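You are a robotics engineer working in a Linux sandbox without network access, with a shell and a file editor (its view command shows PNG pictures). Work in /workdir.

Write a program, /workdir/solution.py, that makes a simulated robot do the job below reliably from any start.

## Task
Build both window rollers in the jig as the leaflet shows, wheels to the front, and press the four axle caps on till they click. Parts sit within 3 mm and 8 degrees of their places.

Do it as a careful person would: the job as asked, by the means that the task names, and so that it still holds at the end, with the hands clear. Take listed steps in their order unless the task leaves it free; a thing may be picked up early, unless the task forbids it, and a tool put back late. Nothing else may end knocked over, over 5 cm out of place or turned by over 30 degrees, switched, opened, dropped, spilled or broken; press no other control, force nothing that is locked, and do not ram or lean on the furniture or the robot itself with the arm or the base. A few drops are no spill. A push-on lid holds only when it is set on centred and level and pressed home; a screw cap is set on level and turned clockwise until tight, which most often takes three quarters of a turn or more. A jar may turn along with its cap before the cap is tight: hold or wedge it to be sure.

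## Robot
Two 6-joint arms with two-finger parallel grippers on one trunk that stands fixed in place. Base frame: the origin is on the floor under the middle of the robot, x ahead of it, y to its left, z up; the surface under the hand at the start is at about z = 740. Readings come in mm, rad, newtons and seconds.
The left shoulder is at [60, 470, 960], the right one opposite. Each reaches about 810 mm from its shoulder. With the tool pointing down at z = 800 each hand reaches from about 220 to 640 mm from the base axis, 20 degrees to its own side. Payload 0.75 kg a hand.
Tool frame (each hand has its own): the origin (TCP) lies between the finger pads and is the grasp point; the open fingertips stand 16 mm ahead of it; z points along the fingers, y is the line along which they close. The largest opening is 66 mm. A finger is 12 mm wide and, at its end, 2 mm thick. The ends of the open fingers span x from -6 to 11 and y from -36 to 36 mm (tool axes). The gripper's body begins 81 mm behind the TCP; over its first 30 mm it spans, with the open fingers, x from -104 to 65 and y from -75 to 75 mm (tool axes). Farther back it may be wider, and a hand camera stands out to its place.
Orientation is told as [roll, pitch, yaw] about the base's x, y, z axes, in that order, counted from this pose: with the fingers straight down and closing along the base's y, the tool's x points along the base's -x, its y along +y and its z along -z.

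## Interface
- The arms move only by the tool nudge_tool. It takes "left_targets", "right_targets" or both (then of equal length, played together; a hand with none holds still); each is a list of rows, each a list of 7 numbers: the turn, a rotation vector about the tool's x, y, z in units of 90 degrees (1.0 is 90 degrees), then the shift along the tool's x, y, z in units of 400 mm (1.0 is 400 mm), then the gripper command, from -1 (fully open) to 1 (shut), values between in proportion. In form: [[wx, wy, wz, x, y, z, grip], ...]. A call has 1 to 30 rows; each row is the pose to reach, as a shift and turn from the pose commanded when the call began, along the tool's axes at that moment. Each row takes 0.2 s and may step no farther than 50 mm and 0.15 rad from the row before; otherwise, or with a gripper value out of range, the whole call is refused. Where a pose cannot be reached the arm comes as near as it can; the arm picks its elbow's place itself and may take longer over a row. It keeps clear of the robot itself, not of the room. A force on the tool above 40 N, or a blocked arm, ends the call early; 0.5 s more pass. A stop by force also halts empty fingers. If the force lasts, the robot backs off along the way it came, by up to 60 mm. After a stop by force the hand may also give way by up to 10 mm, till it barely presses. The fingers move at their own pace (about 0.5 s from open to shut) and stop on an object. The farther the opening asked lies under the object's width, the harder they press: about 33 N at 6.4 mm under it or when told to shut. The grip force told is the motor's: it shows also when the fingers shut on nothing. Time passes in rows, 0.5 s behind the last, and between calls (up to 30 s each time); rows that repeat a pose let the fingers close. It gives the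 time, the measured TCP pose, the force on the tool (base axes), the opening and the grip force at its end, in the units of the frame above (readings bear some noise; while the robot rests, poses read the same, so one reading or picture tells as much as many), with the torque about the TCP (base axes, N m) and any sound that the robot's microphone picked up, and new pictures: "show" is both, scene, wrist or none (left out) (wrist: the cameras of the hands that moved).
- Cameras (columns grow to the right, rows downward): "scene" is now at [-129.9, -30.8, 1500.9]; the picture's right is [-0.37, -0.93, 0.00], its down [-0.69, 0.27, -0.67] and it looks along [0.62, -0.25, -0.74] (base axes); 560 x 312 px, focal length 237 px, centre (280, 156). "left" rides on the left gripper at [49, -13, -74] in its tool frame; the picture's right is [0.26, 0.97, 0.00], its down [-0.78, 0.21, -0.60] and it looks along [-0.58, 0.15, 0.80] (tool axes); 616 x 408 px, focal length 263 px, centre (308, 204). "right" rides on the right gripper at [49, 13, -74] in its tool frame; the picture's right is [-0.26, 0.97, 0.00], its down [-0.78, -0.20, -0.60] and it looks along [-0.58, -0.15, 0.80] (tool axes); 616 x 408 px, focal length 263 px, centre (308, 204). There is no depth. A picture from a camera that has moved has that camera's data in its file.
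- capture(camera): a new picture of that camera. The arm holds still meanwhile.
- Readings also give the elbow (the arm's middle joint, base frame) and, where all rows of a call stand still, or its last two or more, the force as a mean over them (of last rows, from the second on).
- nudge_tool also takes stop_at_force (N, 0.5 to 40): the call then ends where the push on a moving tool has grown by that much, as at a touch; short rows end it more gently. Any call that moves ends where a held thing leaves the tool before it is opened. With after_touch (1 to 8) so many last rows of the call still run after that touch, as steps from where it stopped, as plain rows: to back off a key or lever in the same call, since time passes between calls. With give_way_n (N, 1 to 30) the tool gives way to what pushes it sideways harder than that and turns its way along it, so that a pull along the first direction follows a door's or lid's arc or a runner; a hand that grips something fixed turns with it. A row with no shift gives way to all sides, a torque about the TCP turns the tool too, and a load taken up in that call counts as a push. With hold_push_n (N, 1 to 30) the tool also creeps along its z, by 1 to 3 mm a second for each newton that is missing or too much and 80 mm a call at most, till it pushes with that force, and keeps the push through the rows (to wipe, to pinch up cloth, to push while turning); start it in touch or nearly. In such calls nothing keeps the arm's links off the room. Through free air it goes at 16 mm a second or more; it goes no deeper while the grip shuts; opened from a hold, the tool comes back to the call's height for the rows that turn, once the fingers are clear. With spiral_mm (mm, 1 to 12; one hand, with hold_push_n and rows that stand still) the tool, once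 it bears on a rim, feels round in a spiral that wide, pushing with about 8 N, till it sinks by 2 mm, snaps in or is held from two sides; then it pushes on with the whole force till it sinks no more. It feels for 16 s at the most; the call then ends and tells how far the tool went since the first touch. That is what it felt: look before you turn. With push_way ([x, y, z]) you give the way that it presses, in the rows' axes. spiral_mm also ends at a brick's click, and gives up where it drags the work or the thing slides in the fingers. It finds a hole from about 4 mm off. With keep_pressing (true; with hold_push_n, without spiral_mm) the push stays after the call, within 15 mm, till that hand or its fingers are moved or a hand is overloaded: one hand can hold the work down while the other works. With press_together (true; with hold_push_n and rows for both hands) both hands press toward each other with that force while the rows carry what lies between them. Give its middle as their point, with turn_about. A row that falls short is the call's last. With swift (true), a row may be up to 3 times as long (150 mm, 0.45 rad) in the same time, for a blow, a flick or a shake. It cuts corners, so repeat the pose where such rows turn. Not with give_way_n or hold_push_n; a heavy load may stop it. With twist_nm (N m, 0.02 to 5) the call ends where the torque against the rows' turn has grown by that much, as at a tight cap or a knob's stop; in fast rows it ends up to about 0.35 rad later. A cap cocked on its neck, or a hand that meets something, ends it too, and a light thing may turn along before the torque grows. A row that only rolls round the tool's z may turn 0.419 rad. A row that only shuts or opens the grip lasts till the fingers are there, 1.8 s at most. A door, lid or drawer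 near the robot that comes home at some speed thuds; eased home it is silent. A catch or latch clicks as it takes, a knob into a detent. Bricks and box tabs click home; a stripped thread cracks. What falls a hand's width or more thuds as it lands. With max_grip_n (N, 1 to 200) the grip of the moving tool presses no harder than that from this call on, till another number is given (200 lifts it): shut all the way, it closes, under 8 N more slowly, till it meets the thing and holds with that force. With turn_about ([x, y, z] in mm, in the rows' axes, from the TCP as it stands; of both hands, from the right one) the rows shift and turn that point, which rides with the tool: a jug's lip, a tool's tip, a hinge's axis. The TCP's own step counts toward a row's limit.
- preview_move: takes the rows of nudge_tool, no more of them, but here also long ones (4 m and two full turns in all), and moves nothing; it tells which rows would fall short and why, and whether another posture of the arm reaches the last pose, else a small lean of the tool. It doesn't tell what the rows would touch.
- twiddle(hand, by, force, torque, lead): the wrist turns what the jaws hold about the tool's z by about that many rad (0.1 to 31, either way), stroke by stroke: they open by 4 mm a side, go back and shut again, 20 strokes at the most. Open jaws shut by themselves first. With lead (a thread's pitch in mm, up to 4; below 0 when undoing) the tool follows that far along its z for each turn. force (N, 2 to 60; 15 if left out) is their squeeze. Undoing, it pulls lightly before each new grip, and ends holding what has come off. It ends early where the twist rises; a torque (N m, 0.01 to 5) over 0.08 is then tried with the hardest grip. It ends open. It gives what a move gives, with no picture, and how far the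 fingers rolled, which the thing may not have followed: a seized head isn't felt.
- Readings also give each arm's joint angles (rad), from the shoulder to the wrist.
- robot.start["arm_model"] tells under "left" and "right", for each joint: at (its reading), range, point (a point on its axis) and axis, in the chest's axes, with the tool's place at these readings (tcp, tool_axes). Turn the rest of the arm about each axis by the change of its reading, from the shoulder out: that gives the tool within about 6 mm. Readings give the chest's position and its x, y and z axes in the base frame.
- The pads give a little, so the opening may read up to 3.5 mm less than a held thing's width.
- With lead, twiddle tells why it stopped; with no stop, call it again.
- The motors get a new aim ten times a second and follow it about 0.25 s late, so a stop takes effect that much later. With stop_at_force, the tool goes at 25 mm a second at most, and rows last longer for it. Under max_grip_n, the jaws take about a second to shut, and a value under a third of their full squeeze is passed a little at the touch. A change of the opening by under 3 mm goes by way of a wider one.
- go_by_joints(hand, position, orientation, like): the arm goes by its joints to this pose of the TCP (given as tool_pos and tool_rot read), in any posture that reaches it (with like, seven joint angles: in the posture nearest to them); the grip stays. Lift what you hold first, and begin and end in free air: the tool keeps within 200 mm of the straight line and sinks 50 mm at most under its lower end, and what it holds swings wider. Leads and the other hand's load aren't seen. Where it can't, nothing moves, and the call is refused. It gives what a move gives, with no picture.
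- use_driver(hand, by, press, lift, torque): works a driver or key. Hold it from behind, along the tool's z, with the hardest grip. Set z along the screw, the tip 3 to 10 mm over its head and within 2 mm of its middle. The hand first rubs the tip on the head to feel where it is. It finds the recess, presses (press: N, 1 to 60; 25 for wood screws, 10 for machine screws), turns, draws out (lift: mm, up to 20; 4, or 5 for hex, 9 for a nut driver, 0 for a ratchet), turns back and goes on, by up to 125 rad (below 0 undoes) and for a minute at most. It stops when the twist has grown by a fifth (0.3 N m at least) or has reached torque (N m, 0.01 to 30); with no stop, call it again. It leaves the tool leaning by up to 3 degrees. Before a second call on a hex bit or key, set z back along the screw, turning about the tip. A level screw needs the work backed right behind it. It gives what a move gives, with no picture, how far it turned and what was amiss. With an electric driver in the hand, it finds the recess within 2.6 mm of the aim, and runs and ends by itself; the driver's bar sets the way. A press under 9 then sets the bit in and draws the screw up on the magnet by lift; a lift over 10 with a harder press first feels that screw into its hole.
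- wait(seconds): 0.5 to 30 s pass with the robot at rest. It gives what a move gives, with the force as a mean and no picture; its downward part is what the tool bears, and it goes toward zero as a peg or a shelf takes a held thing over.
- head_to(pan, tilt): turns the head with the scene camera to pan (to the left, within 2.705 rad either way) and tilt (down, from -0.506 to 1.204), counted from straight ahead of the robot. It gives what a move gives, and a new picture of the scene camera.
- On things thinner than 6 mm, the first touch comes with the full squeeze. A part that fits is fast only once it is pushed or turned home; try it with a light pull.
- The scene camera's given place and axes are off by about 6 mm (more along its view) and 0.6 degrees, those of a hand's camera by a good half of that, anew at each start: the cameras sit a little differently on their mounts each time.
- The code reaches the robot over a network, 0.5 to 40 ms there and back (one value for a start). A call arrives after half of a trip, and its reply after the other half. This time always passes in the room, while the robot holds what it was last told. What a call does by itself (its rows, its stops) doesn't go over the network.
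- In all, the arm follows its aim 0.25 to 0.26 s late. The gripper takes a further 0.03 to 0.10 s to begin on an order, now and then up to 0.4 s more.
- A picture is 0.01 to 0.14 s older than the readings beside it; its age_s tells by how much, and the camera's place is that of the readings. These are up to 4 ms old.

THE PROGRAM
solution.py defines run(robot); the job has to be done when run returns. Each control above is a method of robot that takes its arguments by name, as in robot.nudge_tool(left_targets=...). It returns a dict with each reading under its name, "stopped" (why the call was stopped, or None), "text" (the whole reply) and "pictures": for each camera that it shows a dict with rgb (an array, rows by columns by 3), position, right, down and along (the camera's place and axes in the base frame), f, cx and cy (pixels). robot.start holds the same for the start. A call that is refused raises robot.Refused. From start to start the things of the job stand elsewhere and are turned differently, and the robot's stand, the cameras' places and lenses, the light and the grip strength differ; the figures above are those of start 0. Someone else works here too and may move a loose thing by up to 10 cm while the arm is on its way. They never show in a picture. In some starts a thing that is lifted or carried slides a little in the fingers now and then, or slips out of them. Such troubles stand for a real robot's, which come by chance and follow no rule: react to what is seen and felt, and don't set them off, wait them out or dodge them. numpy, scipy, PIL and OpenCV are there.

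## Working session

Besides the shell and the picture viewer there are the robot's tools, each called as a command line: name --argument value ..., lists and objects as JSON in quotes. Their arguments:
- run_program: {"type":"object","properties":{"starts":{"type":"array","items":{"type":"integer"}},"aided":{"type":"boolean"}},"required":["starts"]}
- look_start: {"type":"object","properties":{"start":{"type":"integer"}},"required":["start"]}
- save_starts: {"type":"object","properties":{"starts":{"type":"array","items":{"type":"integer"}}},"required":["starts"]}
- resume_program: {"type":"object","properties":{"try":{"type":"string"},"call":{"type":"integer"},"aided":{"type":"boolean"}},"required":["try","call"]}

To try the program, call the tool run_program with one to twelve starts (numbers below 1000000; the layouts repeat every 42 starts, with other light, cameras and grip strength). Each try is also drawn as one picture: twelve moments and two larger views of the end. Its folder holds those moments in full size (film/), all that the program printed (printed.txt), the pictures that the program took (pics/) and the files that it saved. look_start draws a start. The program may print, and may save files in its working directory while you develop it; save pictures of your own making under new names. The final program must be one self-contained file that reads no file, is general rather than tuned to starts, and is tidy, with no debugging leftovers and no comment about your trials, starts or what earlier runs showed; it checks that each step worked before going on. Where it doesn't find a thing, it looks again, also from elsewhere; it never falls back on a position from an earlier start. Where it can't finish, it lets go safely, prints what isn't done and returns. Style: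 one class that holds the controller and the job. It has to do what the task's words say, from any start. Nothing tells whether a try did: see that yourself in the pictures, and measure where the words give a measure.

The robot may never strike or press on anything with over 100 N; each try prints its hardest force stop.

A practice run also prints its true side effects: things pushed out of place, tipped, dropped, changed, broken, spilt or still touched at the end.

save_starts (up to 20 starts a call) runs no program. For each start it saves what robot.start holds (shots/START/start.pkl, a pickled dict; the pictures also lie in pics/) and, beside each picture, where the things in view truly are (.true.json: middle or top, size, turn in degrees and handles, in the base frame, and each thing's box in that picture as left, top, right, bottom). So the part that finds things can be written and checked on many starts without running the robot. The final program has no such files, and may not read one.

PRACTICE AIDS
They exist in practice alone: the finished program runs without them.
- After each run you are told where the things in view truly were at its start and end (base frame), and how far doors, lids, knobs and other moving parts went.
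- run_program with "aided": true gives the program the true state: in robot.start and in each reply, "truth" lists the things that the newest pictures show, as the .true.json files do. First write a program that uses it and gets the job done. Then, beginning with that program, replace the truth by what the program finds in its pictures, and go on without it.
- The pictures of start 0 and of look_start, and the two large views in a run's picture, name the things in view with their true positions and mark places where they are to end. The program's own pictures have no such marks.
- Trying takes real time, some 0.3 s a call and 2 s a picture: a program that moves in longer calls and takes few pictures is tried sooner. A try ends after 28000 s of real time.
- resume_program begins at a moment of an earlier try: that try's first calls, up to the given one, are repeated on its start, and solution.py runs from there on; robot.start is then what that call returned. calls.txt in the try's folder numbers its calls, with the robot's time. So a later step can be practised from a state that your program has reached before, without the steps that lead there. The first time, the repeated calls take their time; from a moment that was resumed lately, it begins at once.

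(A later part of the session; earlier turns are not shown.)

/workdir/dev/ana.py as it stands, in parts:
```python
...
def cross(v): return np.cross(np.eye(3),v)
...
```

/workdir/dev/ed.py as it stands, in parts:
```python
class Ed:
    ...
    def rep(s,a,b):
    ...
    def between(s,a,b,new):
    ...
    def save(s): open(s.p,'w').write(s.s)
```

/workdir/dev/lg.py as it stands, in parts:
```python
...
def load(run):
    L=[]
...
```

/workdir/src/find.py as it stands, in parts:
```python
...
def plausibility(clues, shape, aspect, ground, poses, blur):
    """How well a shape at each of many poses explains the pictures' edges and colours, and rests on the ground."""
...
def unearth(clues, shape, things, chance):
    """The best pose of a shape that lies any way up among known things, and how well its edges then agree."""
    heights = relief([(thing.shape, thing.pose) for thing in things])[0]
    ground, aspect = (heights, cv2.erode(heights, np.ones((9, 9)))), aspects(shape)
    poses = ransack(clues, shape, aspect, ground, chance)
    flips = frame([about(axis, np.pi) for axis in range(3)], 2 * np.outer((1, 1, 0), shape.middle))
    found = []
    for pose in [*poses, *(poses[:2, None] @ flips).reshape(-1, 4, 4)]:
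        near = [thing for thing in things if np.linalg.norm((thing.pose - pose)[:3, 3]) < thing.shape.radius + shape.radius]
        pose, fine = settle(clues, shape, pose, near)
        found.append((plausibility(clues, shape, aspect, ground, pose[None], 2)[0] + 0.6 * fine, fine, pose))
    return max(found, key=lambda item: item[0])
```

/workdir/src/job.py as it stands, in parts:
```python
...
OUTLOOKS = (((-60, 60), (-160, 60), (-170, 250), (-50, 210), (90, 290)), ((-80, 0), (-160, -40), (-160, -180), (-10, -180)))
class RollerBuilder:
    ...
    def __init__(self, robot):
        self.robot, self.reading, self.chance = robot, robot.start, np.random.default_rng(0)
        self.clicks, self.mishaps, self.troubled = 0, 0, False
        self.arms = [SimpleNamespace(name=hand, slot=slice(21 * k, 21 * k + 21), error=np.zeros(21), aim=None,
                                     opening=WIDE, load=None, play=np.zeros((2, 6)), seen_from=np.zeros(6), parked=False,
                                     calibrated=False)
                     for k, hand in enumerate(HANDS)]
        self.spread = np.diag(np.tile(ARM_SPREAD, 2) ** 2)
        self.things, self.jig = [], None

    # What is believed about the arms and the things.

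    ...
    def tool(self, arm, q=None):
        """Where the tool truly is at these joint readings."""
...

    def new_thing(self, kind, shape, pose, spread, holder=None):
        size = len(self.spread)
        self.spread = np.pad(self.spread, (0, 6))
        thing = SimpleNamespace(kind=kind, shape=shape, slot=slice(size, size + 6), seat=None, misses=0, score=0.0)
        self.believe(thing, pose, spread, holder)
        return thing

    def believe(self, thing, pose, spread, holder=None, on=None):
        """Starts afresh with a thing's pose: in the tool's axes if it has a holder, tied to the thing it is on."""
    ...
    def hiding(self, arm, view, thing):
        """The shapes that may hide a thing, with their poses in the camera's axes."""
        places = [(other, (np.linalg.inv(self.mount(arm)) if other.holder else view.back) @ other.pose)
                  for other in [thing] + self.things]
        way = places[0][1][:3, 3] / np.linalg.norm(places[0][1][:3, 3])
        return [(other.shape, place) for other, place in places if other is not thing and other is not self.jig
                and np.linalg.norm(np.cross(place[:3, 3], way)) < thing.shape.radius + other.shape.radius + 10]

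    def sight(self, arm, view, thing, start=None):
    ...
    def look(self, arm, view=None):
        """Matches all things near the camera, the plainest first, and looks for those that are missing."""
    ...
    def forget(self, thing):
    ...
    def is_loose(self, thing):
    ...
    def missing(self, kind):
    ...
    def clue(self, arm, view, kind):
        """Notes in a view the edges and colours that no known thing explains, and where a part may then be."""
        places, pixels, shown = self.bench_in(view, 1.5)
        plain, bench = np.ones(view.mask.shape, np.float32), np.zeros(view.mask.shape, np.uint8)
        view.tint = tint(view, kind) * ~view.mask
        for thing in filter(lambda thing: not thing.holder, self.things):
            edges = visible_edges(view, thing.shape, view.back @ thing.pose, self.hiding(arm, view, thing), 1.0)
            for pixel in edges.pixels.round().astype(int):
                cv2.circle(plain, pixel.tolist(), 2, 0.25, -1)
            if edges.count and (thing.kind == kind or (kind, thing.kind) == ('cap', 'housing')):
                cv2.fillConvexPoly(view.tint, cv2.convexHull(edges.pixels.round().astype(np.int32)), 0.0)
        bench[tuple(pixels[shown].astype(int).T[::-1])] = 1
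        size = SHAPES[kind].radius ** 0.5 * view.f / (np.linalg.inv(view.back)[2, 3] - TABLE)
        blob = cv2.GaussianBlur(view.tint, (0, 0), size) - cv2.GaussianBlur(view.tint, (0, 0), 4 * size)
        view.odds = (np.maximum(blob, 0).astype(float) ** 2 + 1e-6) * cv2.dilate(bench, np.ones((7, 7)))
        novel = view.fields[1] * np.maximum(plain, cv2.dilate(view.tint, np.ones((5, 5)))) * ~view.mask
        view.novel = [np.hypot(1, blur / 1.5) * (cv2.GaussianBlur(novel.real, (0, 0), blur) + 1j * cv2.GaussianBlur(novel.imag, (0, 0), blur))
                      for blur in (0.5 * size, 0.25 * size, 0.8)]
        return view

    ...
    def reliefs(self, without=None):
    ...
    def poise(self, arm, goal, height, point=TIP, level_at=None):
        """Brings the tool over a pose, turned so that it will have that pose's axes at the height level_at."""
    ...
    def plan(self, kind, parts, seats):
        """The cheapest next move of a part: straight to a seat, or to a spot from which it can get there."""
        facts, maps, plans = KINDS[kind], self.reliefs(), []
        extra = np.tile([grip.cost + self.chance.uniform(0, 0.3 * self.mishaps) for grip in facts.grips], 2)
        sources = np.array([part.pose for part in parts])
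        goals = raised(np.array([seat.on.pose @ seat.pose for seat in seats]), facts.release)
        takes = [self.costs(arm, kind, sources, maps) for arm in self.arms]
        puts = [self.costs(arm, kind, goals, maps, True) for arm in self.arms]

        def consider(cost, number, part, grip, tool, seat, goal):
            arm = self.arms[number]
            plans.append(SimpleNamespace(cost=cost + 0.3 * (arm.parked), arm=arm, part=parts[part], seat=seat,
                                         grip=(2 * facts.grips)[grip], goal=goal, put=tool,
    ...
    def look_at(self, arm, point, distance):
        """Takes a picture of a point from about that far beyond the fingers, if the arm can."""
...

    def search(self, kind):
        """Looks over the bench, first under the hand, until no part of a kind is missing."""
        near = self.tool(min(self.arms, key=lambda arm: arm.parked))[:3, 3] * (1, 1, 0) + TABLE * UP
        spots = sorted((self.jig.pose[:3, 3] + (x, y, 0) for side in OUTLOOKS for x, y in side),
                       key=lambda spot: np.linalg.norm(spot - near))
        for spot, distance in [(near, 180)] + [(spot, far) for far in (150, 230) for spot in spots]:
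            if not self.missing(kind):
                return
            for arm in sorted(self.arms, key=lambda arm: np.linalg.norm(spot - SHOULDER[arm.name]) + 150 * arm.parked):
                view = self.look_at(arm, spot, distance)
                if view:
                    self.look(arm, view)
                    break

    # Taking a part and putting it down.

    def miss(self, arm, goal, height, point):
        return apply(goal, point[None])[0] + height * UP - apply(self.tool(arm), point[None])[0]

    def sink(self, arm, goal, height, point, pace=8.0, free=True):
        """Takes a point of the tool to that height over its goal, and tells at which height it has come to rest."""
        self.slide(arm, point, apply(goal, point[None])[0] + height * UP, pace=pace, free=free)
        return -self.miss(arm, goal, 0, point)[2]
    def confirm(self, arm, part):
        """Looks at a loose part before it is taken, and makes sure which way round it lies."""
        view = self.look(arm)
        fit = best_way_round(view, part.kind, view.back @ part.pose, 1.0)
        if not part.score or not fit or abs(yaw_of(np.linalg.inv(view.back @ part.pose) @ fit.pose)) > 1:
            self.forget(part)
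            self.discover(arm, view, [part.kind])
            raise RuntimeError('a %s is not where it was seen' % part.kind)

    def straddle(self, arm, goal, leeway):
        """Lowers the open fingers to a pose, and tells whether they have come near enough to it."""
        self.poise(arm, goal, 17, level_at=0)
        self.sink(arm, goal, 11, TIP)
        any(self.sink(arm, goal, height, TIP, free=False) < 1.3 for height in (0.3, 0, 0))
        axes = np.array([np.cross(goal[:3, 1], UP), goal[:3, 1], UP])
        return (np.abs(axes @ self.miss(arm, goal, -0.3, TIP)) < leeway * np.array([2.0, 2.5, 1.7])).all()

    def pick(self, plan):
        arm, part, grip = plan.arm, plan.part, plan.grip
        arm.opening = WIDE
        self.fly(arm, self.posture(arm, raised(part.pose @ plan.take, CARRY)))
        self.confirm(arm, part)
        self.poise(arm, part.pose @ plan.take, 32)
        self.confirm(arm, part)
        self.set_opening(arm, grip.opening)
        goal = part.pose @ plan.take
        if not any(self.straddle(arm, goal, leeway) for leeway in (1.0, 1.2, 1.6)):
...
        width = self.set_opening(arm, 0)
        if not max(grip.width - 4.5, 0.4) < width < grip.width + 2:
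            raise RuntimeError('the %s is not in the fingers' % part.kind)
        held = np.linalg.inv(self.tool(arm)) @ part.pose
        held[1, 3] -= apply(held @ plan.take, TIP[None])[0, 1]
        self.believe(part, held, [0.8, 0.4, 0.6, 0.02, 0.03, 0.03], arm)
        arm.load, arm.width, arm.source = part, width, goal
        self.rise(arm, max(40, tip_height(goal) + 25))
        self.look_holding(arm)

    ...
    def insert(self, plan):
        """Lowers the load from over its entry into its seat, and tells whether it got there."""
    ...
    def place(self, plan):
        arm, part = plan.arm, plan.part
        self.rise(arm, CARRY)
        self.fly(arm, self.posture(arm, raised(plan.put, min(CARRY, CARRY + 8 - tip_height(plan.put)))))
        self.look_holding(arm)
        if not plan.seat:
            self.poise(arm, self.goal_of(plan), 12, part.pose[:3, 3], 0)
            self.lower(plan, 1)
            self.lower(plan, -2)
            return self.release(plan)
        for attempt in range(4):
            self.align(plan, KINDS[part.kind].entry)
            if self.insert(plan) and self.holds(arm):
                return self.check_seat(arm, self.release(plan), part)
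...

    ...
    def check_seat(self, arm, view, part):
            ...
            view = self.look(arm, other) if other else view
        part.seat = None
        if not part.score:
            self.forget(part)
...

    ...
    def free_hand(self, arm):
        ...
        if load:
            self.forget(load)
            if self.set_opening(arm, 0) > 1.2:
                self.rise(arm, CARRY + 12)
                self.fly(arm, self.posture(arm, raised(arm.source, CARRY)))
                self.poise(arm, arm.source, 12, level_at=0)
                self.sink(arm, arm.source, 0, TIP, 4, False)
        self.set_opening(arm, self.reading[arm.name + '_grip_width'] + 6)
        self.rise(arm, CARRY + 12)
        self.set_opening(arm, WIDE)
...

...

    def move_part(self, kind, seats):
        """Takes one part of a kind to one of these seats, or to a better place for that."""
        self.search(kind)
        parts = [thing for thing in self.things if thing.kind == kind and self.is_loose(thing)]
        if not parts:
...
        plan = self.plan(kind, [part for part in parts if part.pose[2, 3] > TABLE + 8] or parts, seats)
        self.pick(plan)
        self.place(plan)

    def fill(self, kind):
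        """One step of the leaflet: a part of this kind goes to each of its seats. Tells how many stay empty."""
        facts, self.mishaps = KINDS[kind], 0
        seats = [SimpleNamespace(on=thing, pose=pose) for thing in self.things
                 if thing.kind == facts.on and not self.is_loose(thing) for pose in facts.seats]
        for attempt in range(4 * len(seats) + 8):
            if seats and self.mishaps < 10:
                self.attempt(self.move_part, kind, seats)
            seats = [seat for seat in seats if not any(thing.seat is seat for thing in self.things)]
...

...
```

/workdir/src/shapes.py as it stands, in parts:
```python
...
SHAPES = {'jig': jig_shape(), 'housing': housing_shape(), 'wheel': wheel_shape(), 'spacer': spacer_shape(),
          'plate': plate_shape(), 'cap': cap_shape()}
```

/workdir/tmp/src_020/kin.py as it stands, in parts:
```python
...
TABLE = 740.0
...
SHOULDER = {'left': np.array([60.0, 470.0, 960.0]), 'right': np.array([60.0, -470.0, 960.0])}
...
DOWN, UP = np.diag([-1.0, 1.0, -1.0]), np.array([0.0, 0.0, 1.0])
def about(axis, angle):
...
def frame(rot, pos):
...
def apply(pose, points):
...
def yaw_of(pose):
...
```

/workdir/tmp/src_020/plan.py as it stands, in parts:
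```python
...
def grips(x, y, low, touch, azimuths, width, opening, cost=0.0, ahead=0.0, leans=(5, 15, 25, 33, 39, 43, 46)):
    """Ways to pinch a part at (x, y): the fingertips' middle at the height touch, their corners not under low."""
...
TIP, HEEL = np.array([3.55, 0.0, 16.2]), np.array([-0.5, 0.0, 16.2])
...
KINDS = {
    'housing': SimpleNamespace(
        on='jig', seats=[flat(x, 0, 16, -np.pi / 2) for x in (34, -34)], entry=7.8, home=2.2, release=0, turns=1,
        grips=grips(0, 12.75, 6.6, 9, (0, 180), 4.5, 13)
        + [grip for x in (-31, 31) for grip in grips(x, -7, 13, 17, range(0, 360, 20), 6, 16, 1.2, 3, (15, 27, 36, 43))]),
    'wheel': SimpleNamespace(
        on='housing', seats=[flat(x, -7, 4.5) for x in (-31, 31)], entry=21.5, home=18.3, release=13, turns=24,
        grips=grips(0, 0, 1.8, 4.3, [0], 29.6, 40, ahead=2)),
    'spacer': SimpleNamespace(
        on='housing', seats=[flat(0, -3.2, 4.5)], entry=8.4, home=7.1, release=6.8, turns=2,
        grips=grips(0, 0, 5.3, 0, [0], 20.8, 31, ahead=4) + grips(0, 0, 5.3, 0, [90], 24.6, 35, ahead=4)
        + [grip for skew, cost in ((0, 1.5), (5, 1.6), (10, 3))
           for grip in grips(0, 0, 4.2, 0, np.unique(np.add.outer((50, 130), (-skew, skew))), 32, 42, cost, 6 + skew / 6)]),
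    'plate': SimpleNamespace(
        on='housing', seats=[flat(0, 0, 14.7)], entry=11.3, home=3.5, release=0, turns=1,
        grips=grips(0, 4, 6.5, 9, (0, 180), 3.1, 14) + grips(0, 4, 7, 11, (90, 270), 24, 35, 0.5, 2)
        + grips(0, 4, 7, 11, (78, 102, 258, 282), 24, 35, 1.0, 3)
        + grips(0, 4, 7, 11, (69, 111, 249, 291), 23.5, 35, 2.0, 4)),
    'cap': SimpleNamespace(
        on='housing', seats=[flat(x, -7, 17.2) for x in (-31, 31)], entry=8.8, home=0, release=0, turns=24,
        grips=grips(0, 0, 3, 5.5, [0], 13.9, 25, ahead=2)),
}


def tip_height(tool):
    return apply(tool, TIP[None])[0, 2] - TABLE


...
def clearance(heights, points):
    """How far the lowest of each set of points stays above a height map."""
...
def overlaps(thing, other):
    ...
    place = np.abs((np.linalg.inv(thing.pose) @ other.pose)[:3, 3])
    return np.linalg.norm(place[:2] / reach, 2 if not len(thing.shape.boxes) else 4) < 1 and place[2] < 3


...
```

```bash
cd /workdir && python3 - <<'E'
import sys; sys.path.insert(0,'dev')
from ed import Ed
e=Ed('find.py')
e.rep("""        found.append((plausibility(clues, shape, aspect, ground, pose[None], 2)[0] + 0.6 * fine, fine, pose))
    return max(found, key=lambda item: item[0])
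""","""        score = plausibility(clues, shape, aspect, ground, pose[None], 2)[0] + 0.6 * fine - 0.1 * (pose[2, 2] < 0)
        found.append((score, fine, pose))
    score, fine, pose = max(found, key=lambda item: item[0])
    return pose if score > 0.8 and fine > 0.5 else None
""").rep('''"""The best pose of a shape that lies any way up among known things, and how well its edges then agree."""''','''"""The pose of a shape that lies any way up among known things, if the views show it."""''')
e.save()

e=Ed('plan.py')
e.rep('''def tip_height(tool):''','''def is_fallen(part):
    return part.pose[2, 3] > TABLE + 3 or part.pose[2, 2] < 0.99


def tip_height(tool):''')
e.rep("""return np.linalg.norm(place[:2] / reach, 2 if not len(thing.shape.boxes) else 4) < 1 and place[2] < 3""",
"""if is_fallen(thing) or is_fallen(other):
        return thing.kind == other.kind and np.linalg.norm(place) < 8
    return np.linalg.norm(place[:2] / reach, 2 if not len(thing.shape.boxes) else 4) < 1""")
e.save()

e=Ed('job.py')
e.rep("self.things, self.jig = [], None\n\n    # What","self.things, self.jig, self.lost_at, self.plan_now, self.failures = [], None, None, None, []\n\n    # What")
e.rep("""        return [(other.shape, place) for other, place in places if other is not thing and other is not self.jig
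""","""        return [(other.shape, place) for other, place in places
                if other is not thing and (other is not self.jig or self.is_loose(thing))
""")
e.rep("if edges.count and (thing.kind == kind or (kind, thing.kind) == ('cap', 'housing')):","if edges.count and thing.kind == kind:")
e.between("    def search(self, kind):","    # Taking a part",'''    def inspect(self, spot, distance):
        """Looks at a spot with the nearer hand; gives that arm and its view, or nothing if neither gets there."""
        for arm in sorted(self.arms, key=lambda arm: np.linalg.norm(spot - SHOULDER[arm.name]) + 150 * arm.parked):
            view = self.look_at(arm, spot, distance)
            if view:
                return [(arm, self.look(arm, view))]
        return []

    def hunt(self, kind, spot):
        """Looks at a spot from several sides for a part that has fallen and may lie any way up."""
        seen, shape = [], SHAPES[kind]
        for shift, distance in (((0, 0, 0), 170), ((-25, 30, 0), 110), ((-25, -30, 0), 130)):
            seen += self.inspect(spot + shift + self.chance.normal(0, 5, 3), distance) if self.missing(kind) else []
        if seen and self.missing(kind):
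            pose = unearth([self.clue(arm, view, kind) for arm, view in seen], shape, self.things, self.chance)
            if pose is not None:
                if KINDS[kind].two_faced and pose[2, 2] < 0:
                    pose = pose @ frame(about(0, np.pi), shape.height * UP)
                self.things.append(self.new_thing(kind, shape, pose, [1.5, 1.5, 2, 0.06, 0.06, 0.06], on=self.jig))

    def search(self, kind):
        """Looks over the bench until no part of a kind is missing, first where one was lost."""
        near = self.jig.pose[:3, 3] if self.lost_at is None else np.r_[self.lost_at[:2], TABLE + 15]
        spots = sorted((self.jig.pose[:3, 3] + (x, y, 0) for side in OUTLOOKS for x, y in side),
                       key=lambda spot: np.linalg.norm(spot - near))
        if self.lost_at is not None:
            self.hunt(kind, near)
        for spot in spots:
            if self.missing(kind):
                self.inspect(spot, 200)
        for spot in [self.jig.pose[:3, 3] + 15 * UP] + spots:
            self.hunt(kind, spot)
        self.lost_at = None

''')
e.rep("def new_thing(self, kind, shape, pose, spread, holder=None):","def new_thing(self, kind, shape, pose, spread, holder=None, on=None):").rep("self.believe(thing, pose, spread, holder)\n","self.believe(thing, pose, spread, holder, on)\n")
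e.rep("facts, maps, plans = KINDS[kind], self.reliefs(), []","facts, maps, plans = KINDS[kind], self.reliefs(parts[0] if is_fallen(parts[0]) else None), []")
e.rep("""        extra = np.tile([grip.cost + self.chance.uniform(0, 0.3 * self.mishaps) for grip in facts.grips], 2)
""","""        extra = np.tile([grip.cost + sum(grip.width == bad.width and np.exp(-np.linalg.norm(grip.pose - bad.pose) / 5)
                                         for bad in self.failures) for grip in facts.grips], 2)
""")
e.rep("""        if not part.score or not fit or abs(""","""        known = any(thing is part for thing in self.things)
        if not known or not part.score or not fit or abs(""")
e.between("    def straddle(","    def pick(",'''    def straddle(self, arm, goal, leeway):
        """Lowers the open fingers to a pose, within their own plane, and tells whether they have come near enough."""
        up = UP - goal[2, 1] * goal[:3, 1]
        over = {height: frame(goal[:3, :3], goal[:3, 3] + height * (up / up[2] - UP)) for height in (17, 11)}
        self.poise(arm, over[17], 17, level_at=0)
        self.sink(arm, over[11], 11, TIP)
        any(self.sink(arm, goal, height, TIP, free=False) < 1.3 for height in (0.3, 0, 0))
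        axes = np.array([np.cross(goal[:3, 1], up), goal[:3, 1], up])
        return (np.abs(axes @ self.miss(arm, goal, -0.3, TIP)) < leeway * np.array([2.0, 2.5, 1.7])).all()

''')
e.rep("""        goal = part.pose @ plan.take
        if not any(self.straddle(arm, goal, leeway) for leeway in (1.0, 1.2, 1.6)):
            raise RuntimeError('the fingers did not get down to the %s' % part.kind)
""","""        for leeway in (1.0, 1.2, 1.6):
            goal = part.pose @ plan.take
            if self.straddle(arm, goal, leeway):
                break
            self.spread[arm.slot, arm.slot][9:12, 9:12] += 2 * np.eye(3)
            self.look(arm)
        else:
            raise RuntimeError('the fingers did not get down to the %s' % part.kind)
""")
e.rep("""        if not plan.seat:
            self.poise(""","""        if not plan.seat:
            if clearance(self.reliefs()[1], apply(plan.goal, part.shape.points)) < -2:
                raise RuntimeError('something lies where the %s was to be put down' % part.kind)
            self.poise(""")
e.rep("""        part.seat = None
        if not part.score:""","""        part.seat, self.lost_at = None, part.pose[:3, 3]
        if not part.score:""")
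e.rep("""            self.forget(load)
""","""            self.forget(load)
            self.lost_at = (self.tool(arm) @ load.pose)[:3, 3]
""")
e.rep("""                self.sink(arm, arm.source, 0, TIP, 4, False)
""","""                self.sink(arm, arm.source, 0, TIP, 4, False)
                self.lost_at = arm.source[:3, 3]
""")
e.between("    def move_part(","    def fill(",'''    def move_part(self, kind, seats):
        """Takes one part of a kind to one of these seats, or to a better place for that."""
        self.search(kind)
        parts = [thing for thing in self.things if thing.kind == kind and self.is_loose(thing)]
        if not parts:
            raise RuntimeError('no %s was found' % kind)
        parts = list(filter(is_fallen, parts))[:1] or parts
        for seat in seats:
            if is_home(parts[0], seat):
                parts[0].seat = seat
                return
        plan = self.plan(kind, parts, seats)
        self.failures.append(plan.grip)
        self.pick(plan)
        self.place(plan)
        self.failures.pop()

''')
e.rep("facts, self.mishaps = KINDS[kind], 0","facts, self.mishaps, self.failures = KINDS[kind], 0, []")
e.rep("self.lost_at, self.plan_now, self.failures = [], None, None, None, []","self.lost_at, self.failures = [], None, None, []")
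e.save()

e=Ed('plan.py')
e.rep('''def tip_height(tool):''','''def is_home(part, seat):
    """Whether a part that has fallen lies in a seat; a cap may still stand on the tip of its axle."""
    pose, step = np.linalg.inv(seat.on.pose @ seat.pose) @ part.pose, 2 * np.pi / KINDS[part.kind].turns
    twist = abs((yaw_of(pose) + step / 2) % step - step / 2) * len(part.shape.boxes[:1])
    return (np.linalg.norm(pose[:2, 3]) < 2 and abs(pose[2, 3]) < (6 if part.kind == 'cap' else 1.3)
            and twist < 0.06 and np.linalg.norm(pose[:2, 2]) < (0.2 if part.kind == 'cap' else 0.05) and pose[2, 2] > 0)


def tip_height(tool):''')
e.rep("entry=7.8, home=2.2, release=0, turns=1,\n","entry=7.8, home=2.2, release=0,\n        turns=1, two_faced=False,\n")
e.rep("release=13, turns=24,\n","release=13,\n        turns=24, two_faced=True,\n")
e.rep("release=6.8, turns=2,\n","release=6.8,\n        turns=2, two_faced=True,\n")
e.rep("home=3.5, release=0, turns=1,\n","home=3.5, release=0,\n        turns=1, two_faced=False,\n")
e.rep("home=0, release=0, turns=24,\n","home=0, release=0,\n        turns=24, two_faced=False,\n")
e.rep("""        + [grip for x in (-31, 31) for grip in grips(x, -7, 13, 17, range(0, 360, 20), 6, 16, 1.2, 3, (15, 27, 36, 43))]),""",
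"""        + [grip for x in (-31, 31) for azimuth, along in zip(range(0, 360, 20), np.cos(np.radians(range(0, 360, 20))))
           for grip in grips(x, -7, 13, 17, [azimuth], 6, 16, 1.3 + along ** 2 + 0.7 * (x * along > 10), 3, (15, 27, 36, 43))]),""")
e.save()
E
grep -n "plan.grip is\|gi = " dev/hooks.py | head -3
```

```text
44:    gi = [g is p.grip for g in KINDS[kind].grips].index(True)
```

```bash
cd /workdir && ls && wc -l src/*.py && cat build.sh && ls dev tmp runs | head -150
```

```text
__pycache__
build.sh
dev
pics
runs
shots
solution.py
src
start0
tmp
view
  128 src/find.py
  852 src/job.py
  133 src/kin.py
  144 src/plan.py
  116 src/shapes.py
  204 src/vision.py
 1577 total
#!/bin/bash
cd /workdir
if [ "$1" = final ]; then cat src/kin.py src/shapes.py src/vision.py src/find.py src/plan.py src/job.py > solution.py
else cat src/kin.py src/shapes.py src/vision.py src/find.py src/plan.py src/job.py dev/hooks.py $@ dev/logw.py > solution.py; fi
python3 -m py_compile solution.py && wc -l solution.py
dev:
all.pkl
ana.py
ax.py
ba.py
ba2.py
ba3.pkl
ba3.py
ba4.py
base0.py
base1.py
c0.pkl
cams.pkl
capcol.py
col.py
collect.py
collect2.py
drop.py
drops.py
ed.py
err.py
err2.py
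exp1.py
fing.py
flytest.py
hooks.py
hunt.py
ins.py
kin.py
lay.py
lay2.py
lg.py
logw.py
long.py
looks_012_start11.pkl
looks_014_start11.pkl
looks_014_start15.pkl
looks_014_start5.pkl
mask.py
mem.py
mount.pkl
only.py
ortho.py
plantest.py
q.py
replay.py
seat.py
shape0.py
shapes_dim.py
sheet.py
slips.py
stat.py
survey.py
t1.py
t10.py
t11.py
t12.py
t13.py
t14.py
t15.py
t16.py
t17.py
t18.py
t19.py
t2.py
t20.py
t21.py
t22.py
t23.py
t24.py
t25.py
t26.py
t27.py
t28.py
t29.py
t3.py
t30.py
t31.py
t32.py
t4.py
t5.py
t6.py
t7.py
t8.py
t9.py
tr.sh
v1.py
vw.py
zoom.py

runs:
002_start1
005_start0
006_start6
007_start0
008_start0
009_start0
009_start1
009_start2
009_start4
009_start5
009_start9
010_start0
010_start2
011_start11
012_start11
013_start11
013_start19
013_start22
014_start11
014_start15
014_start5
015_start1
015_start12
015_start13
015_start14
015_start2
015_start26
015_start28
015_start33
015_start7
015_start9
016_start100
016_start101
016_start13
016_start44
016_start58
016_start68
016_start7
016_start74
017_start1
017_start11
017_start13
017_start2
017_start26
017_start7
018_start210
018_start211
018_start214
018_start215
018_start219
018_start222
018_start223
018_start224
018_start226
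018_start238
018_start242
018_start243
019_start255
019_start257
```

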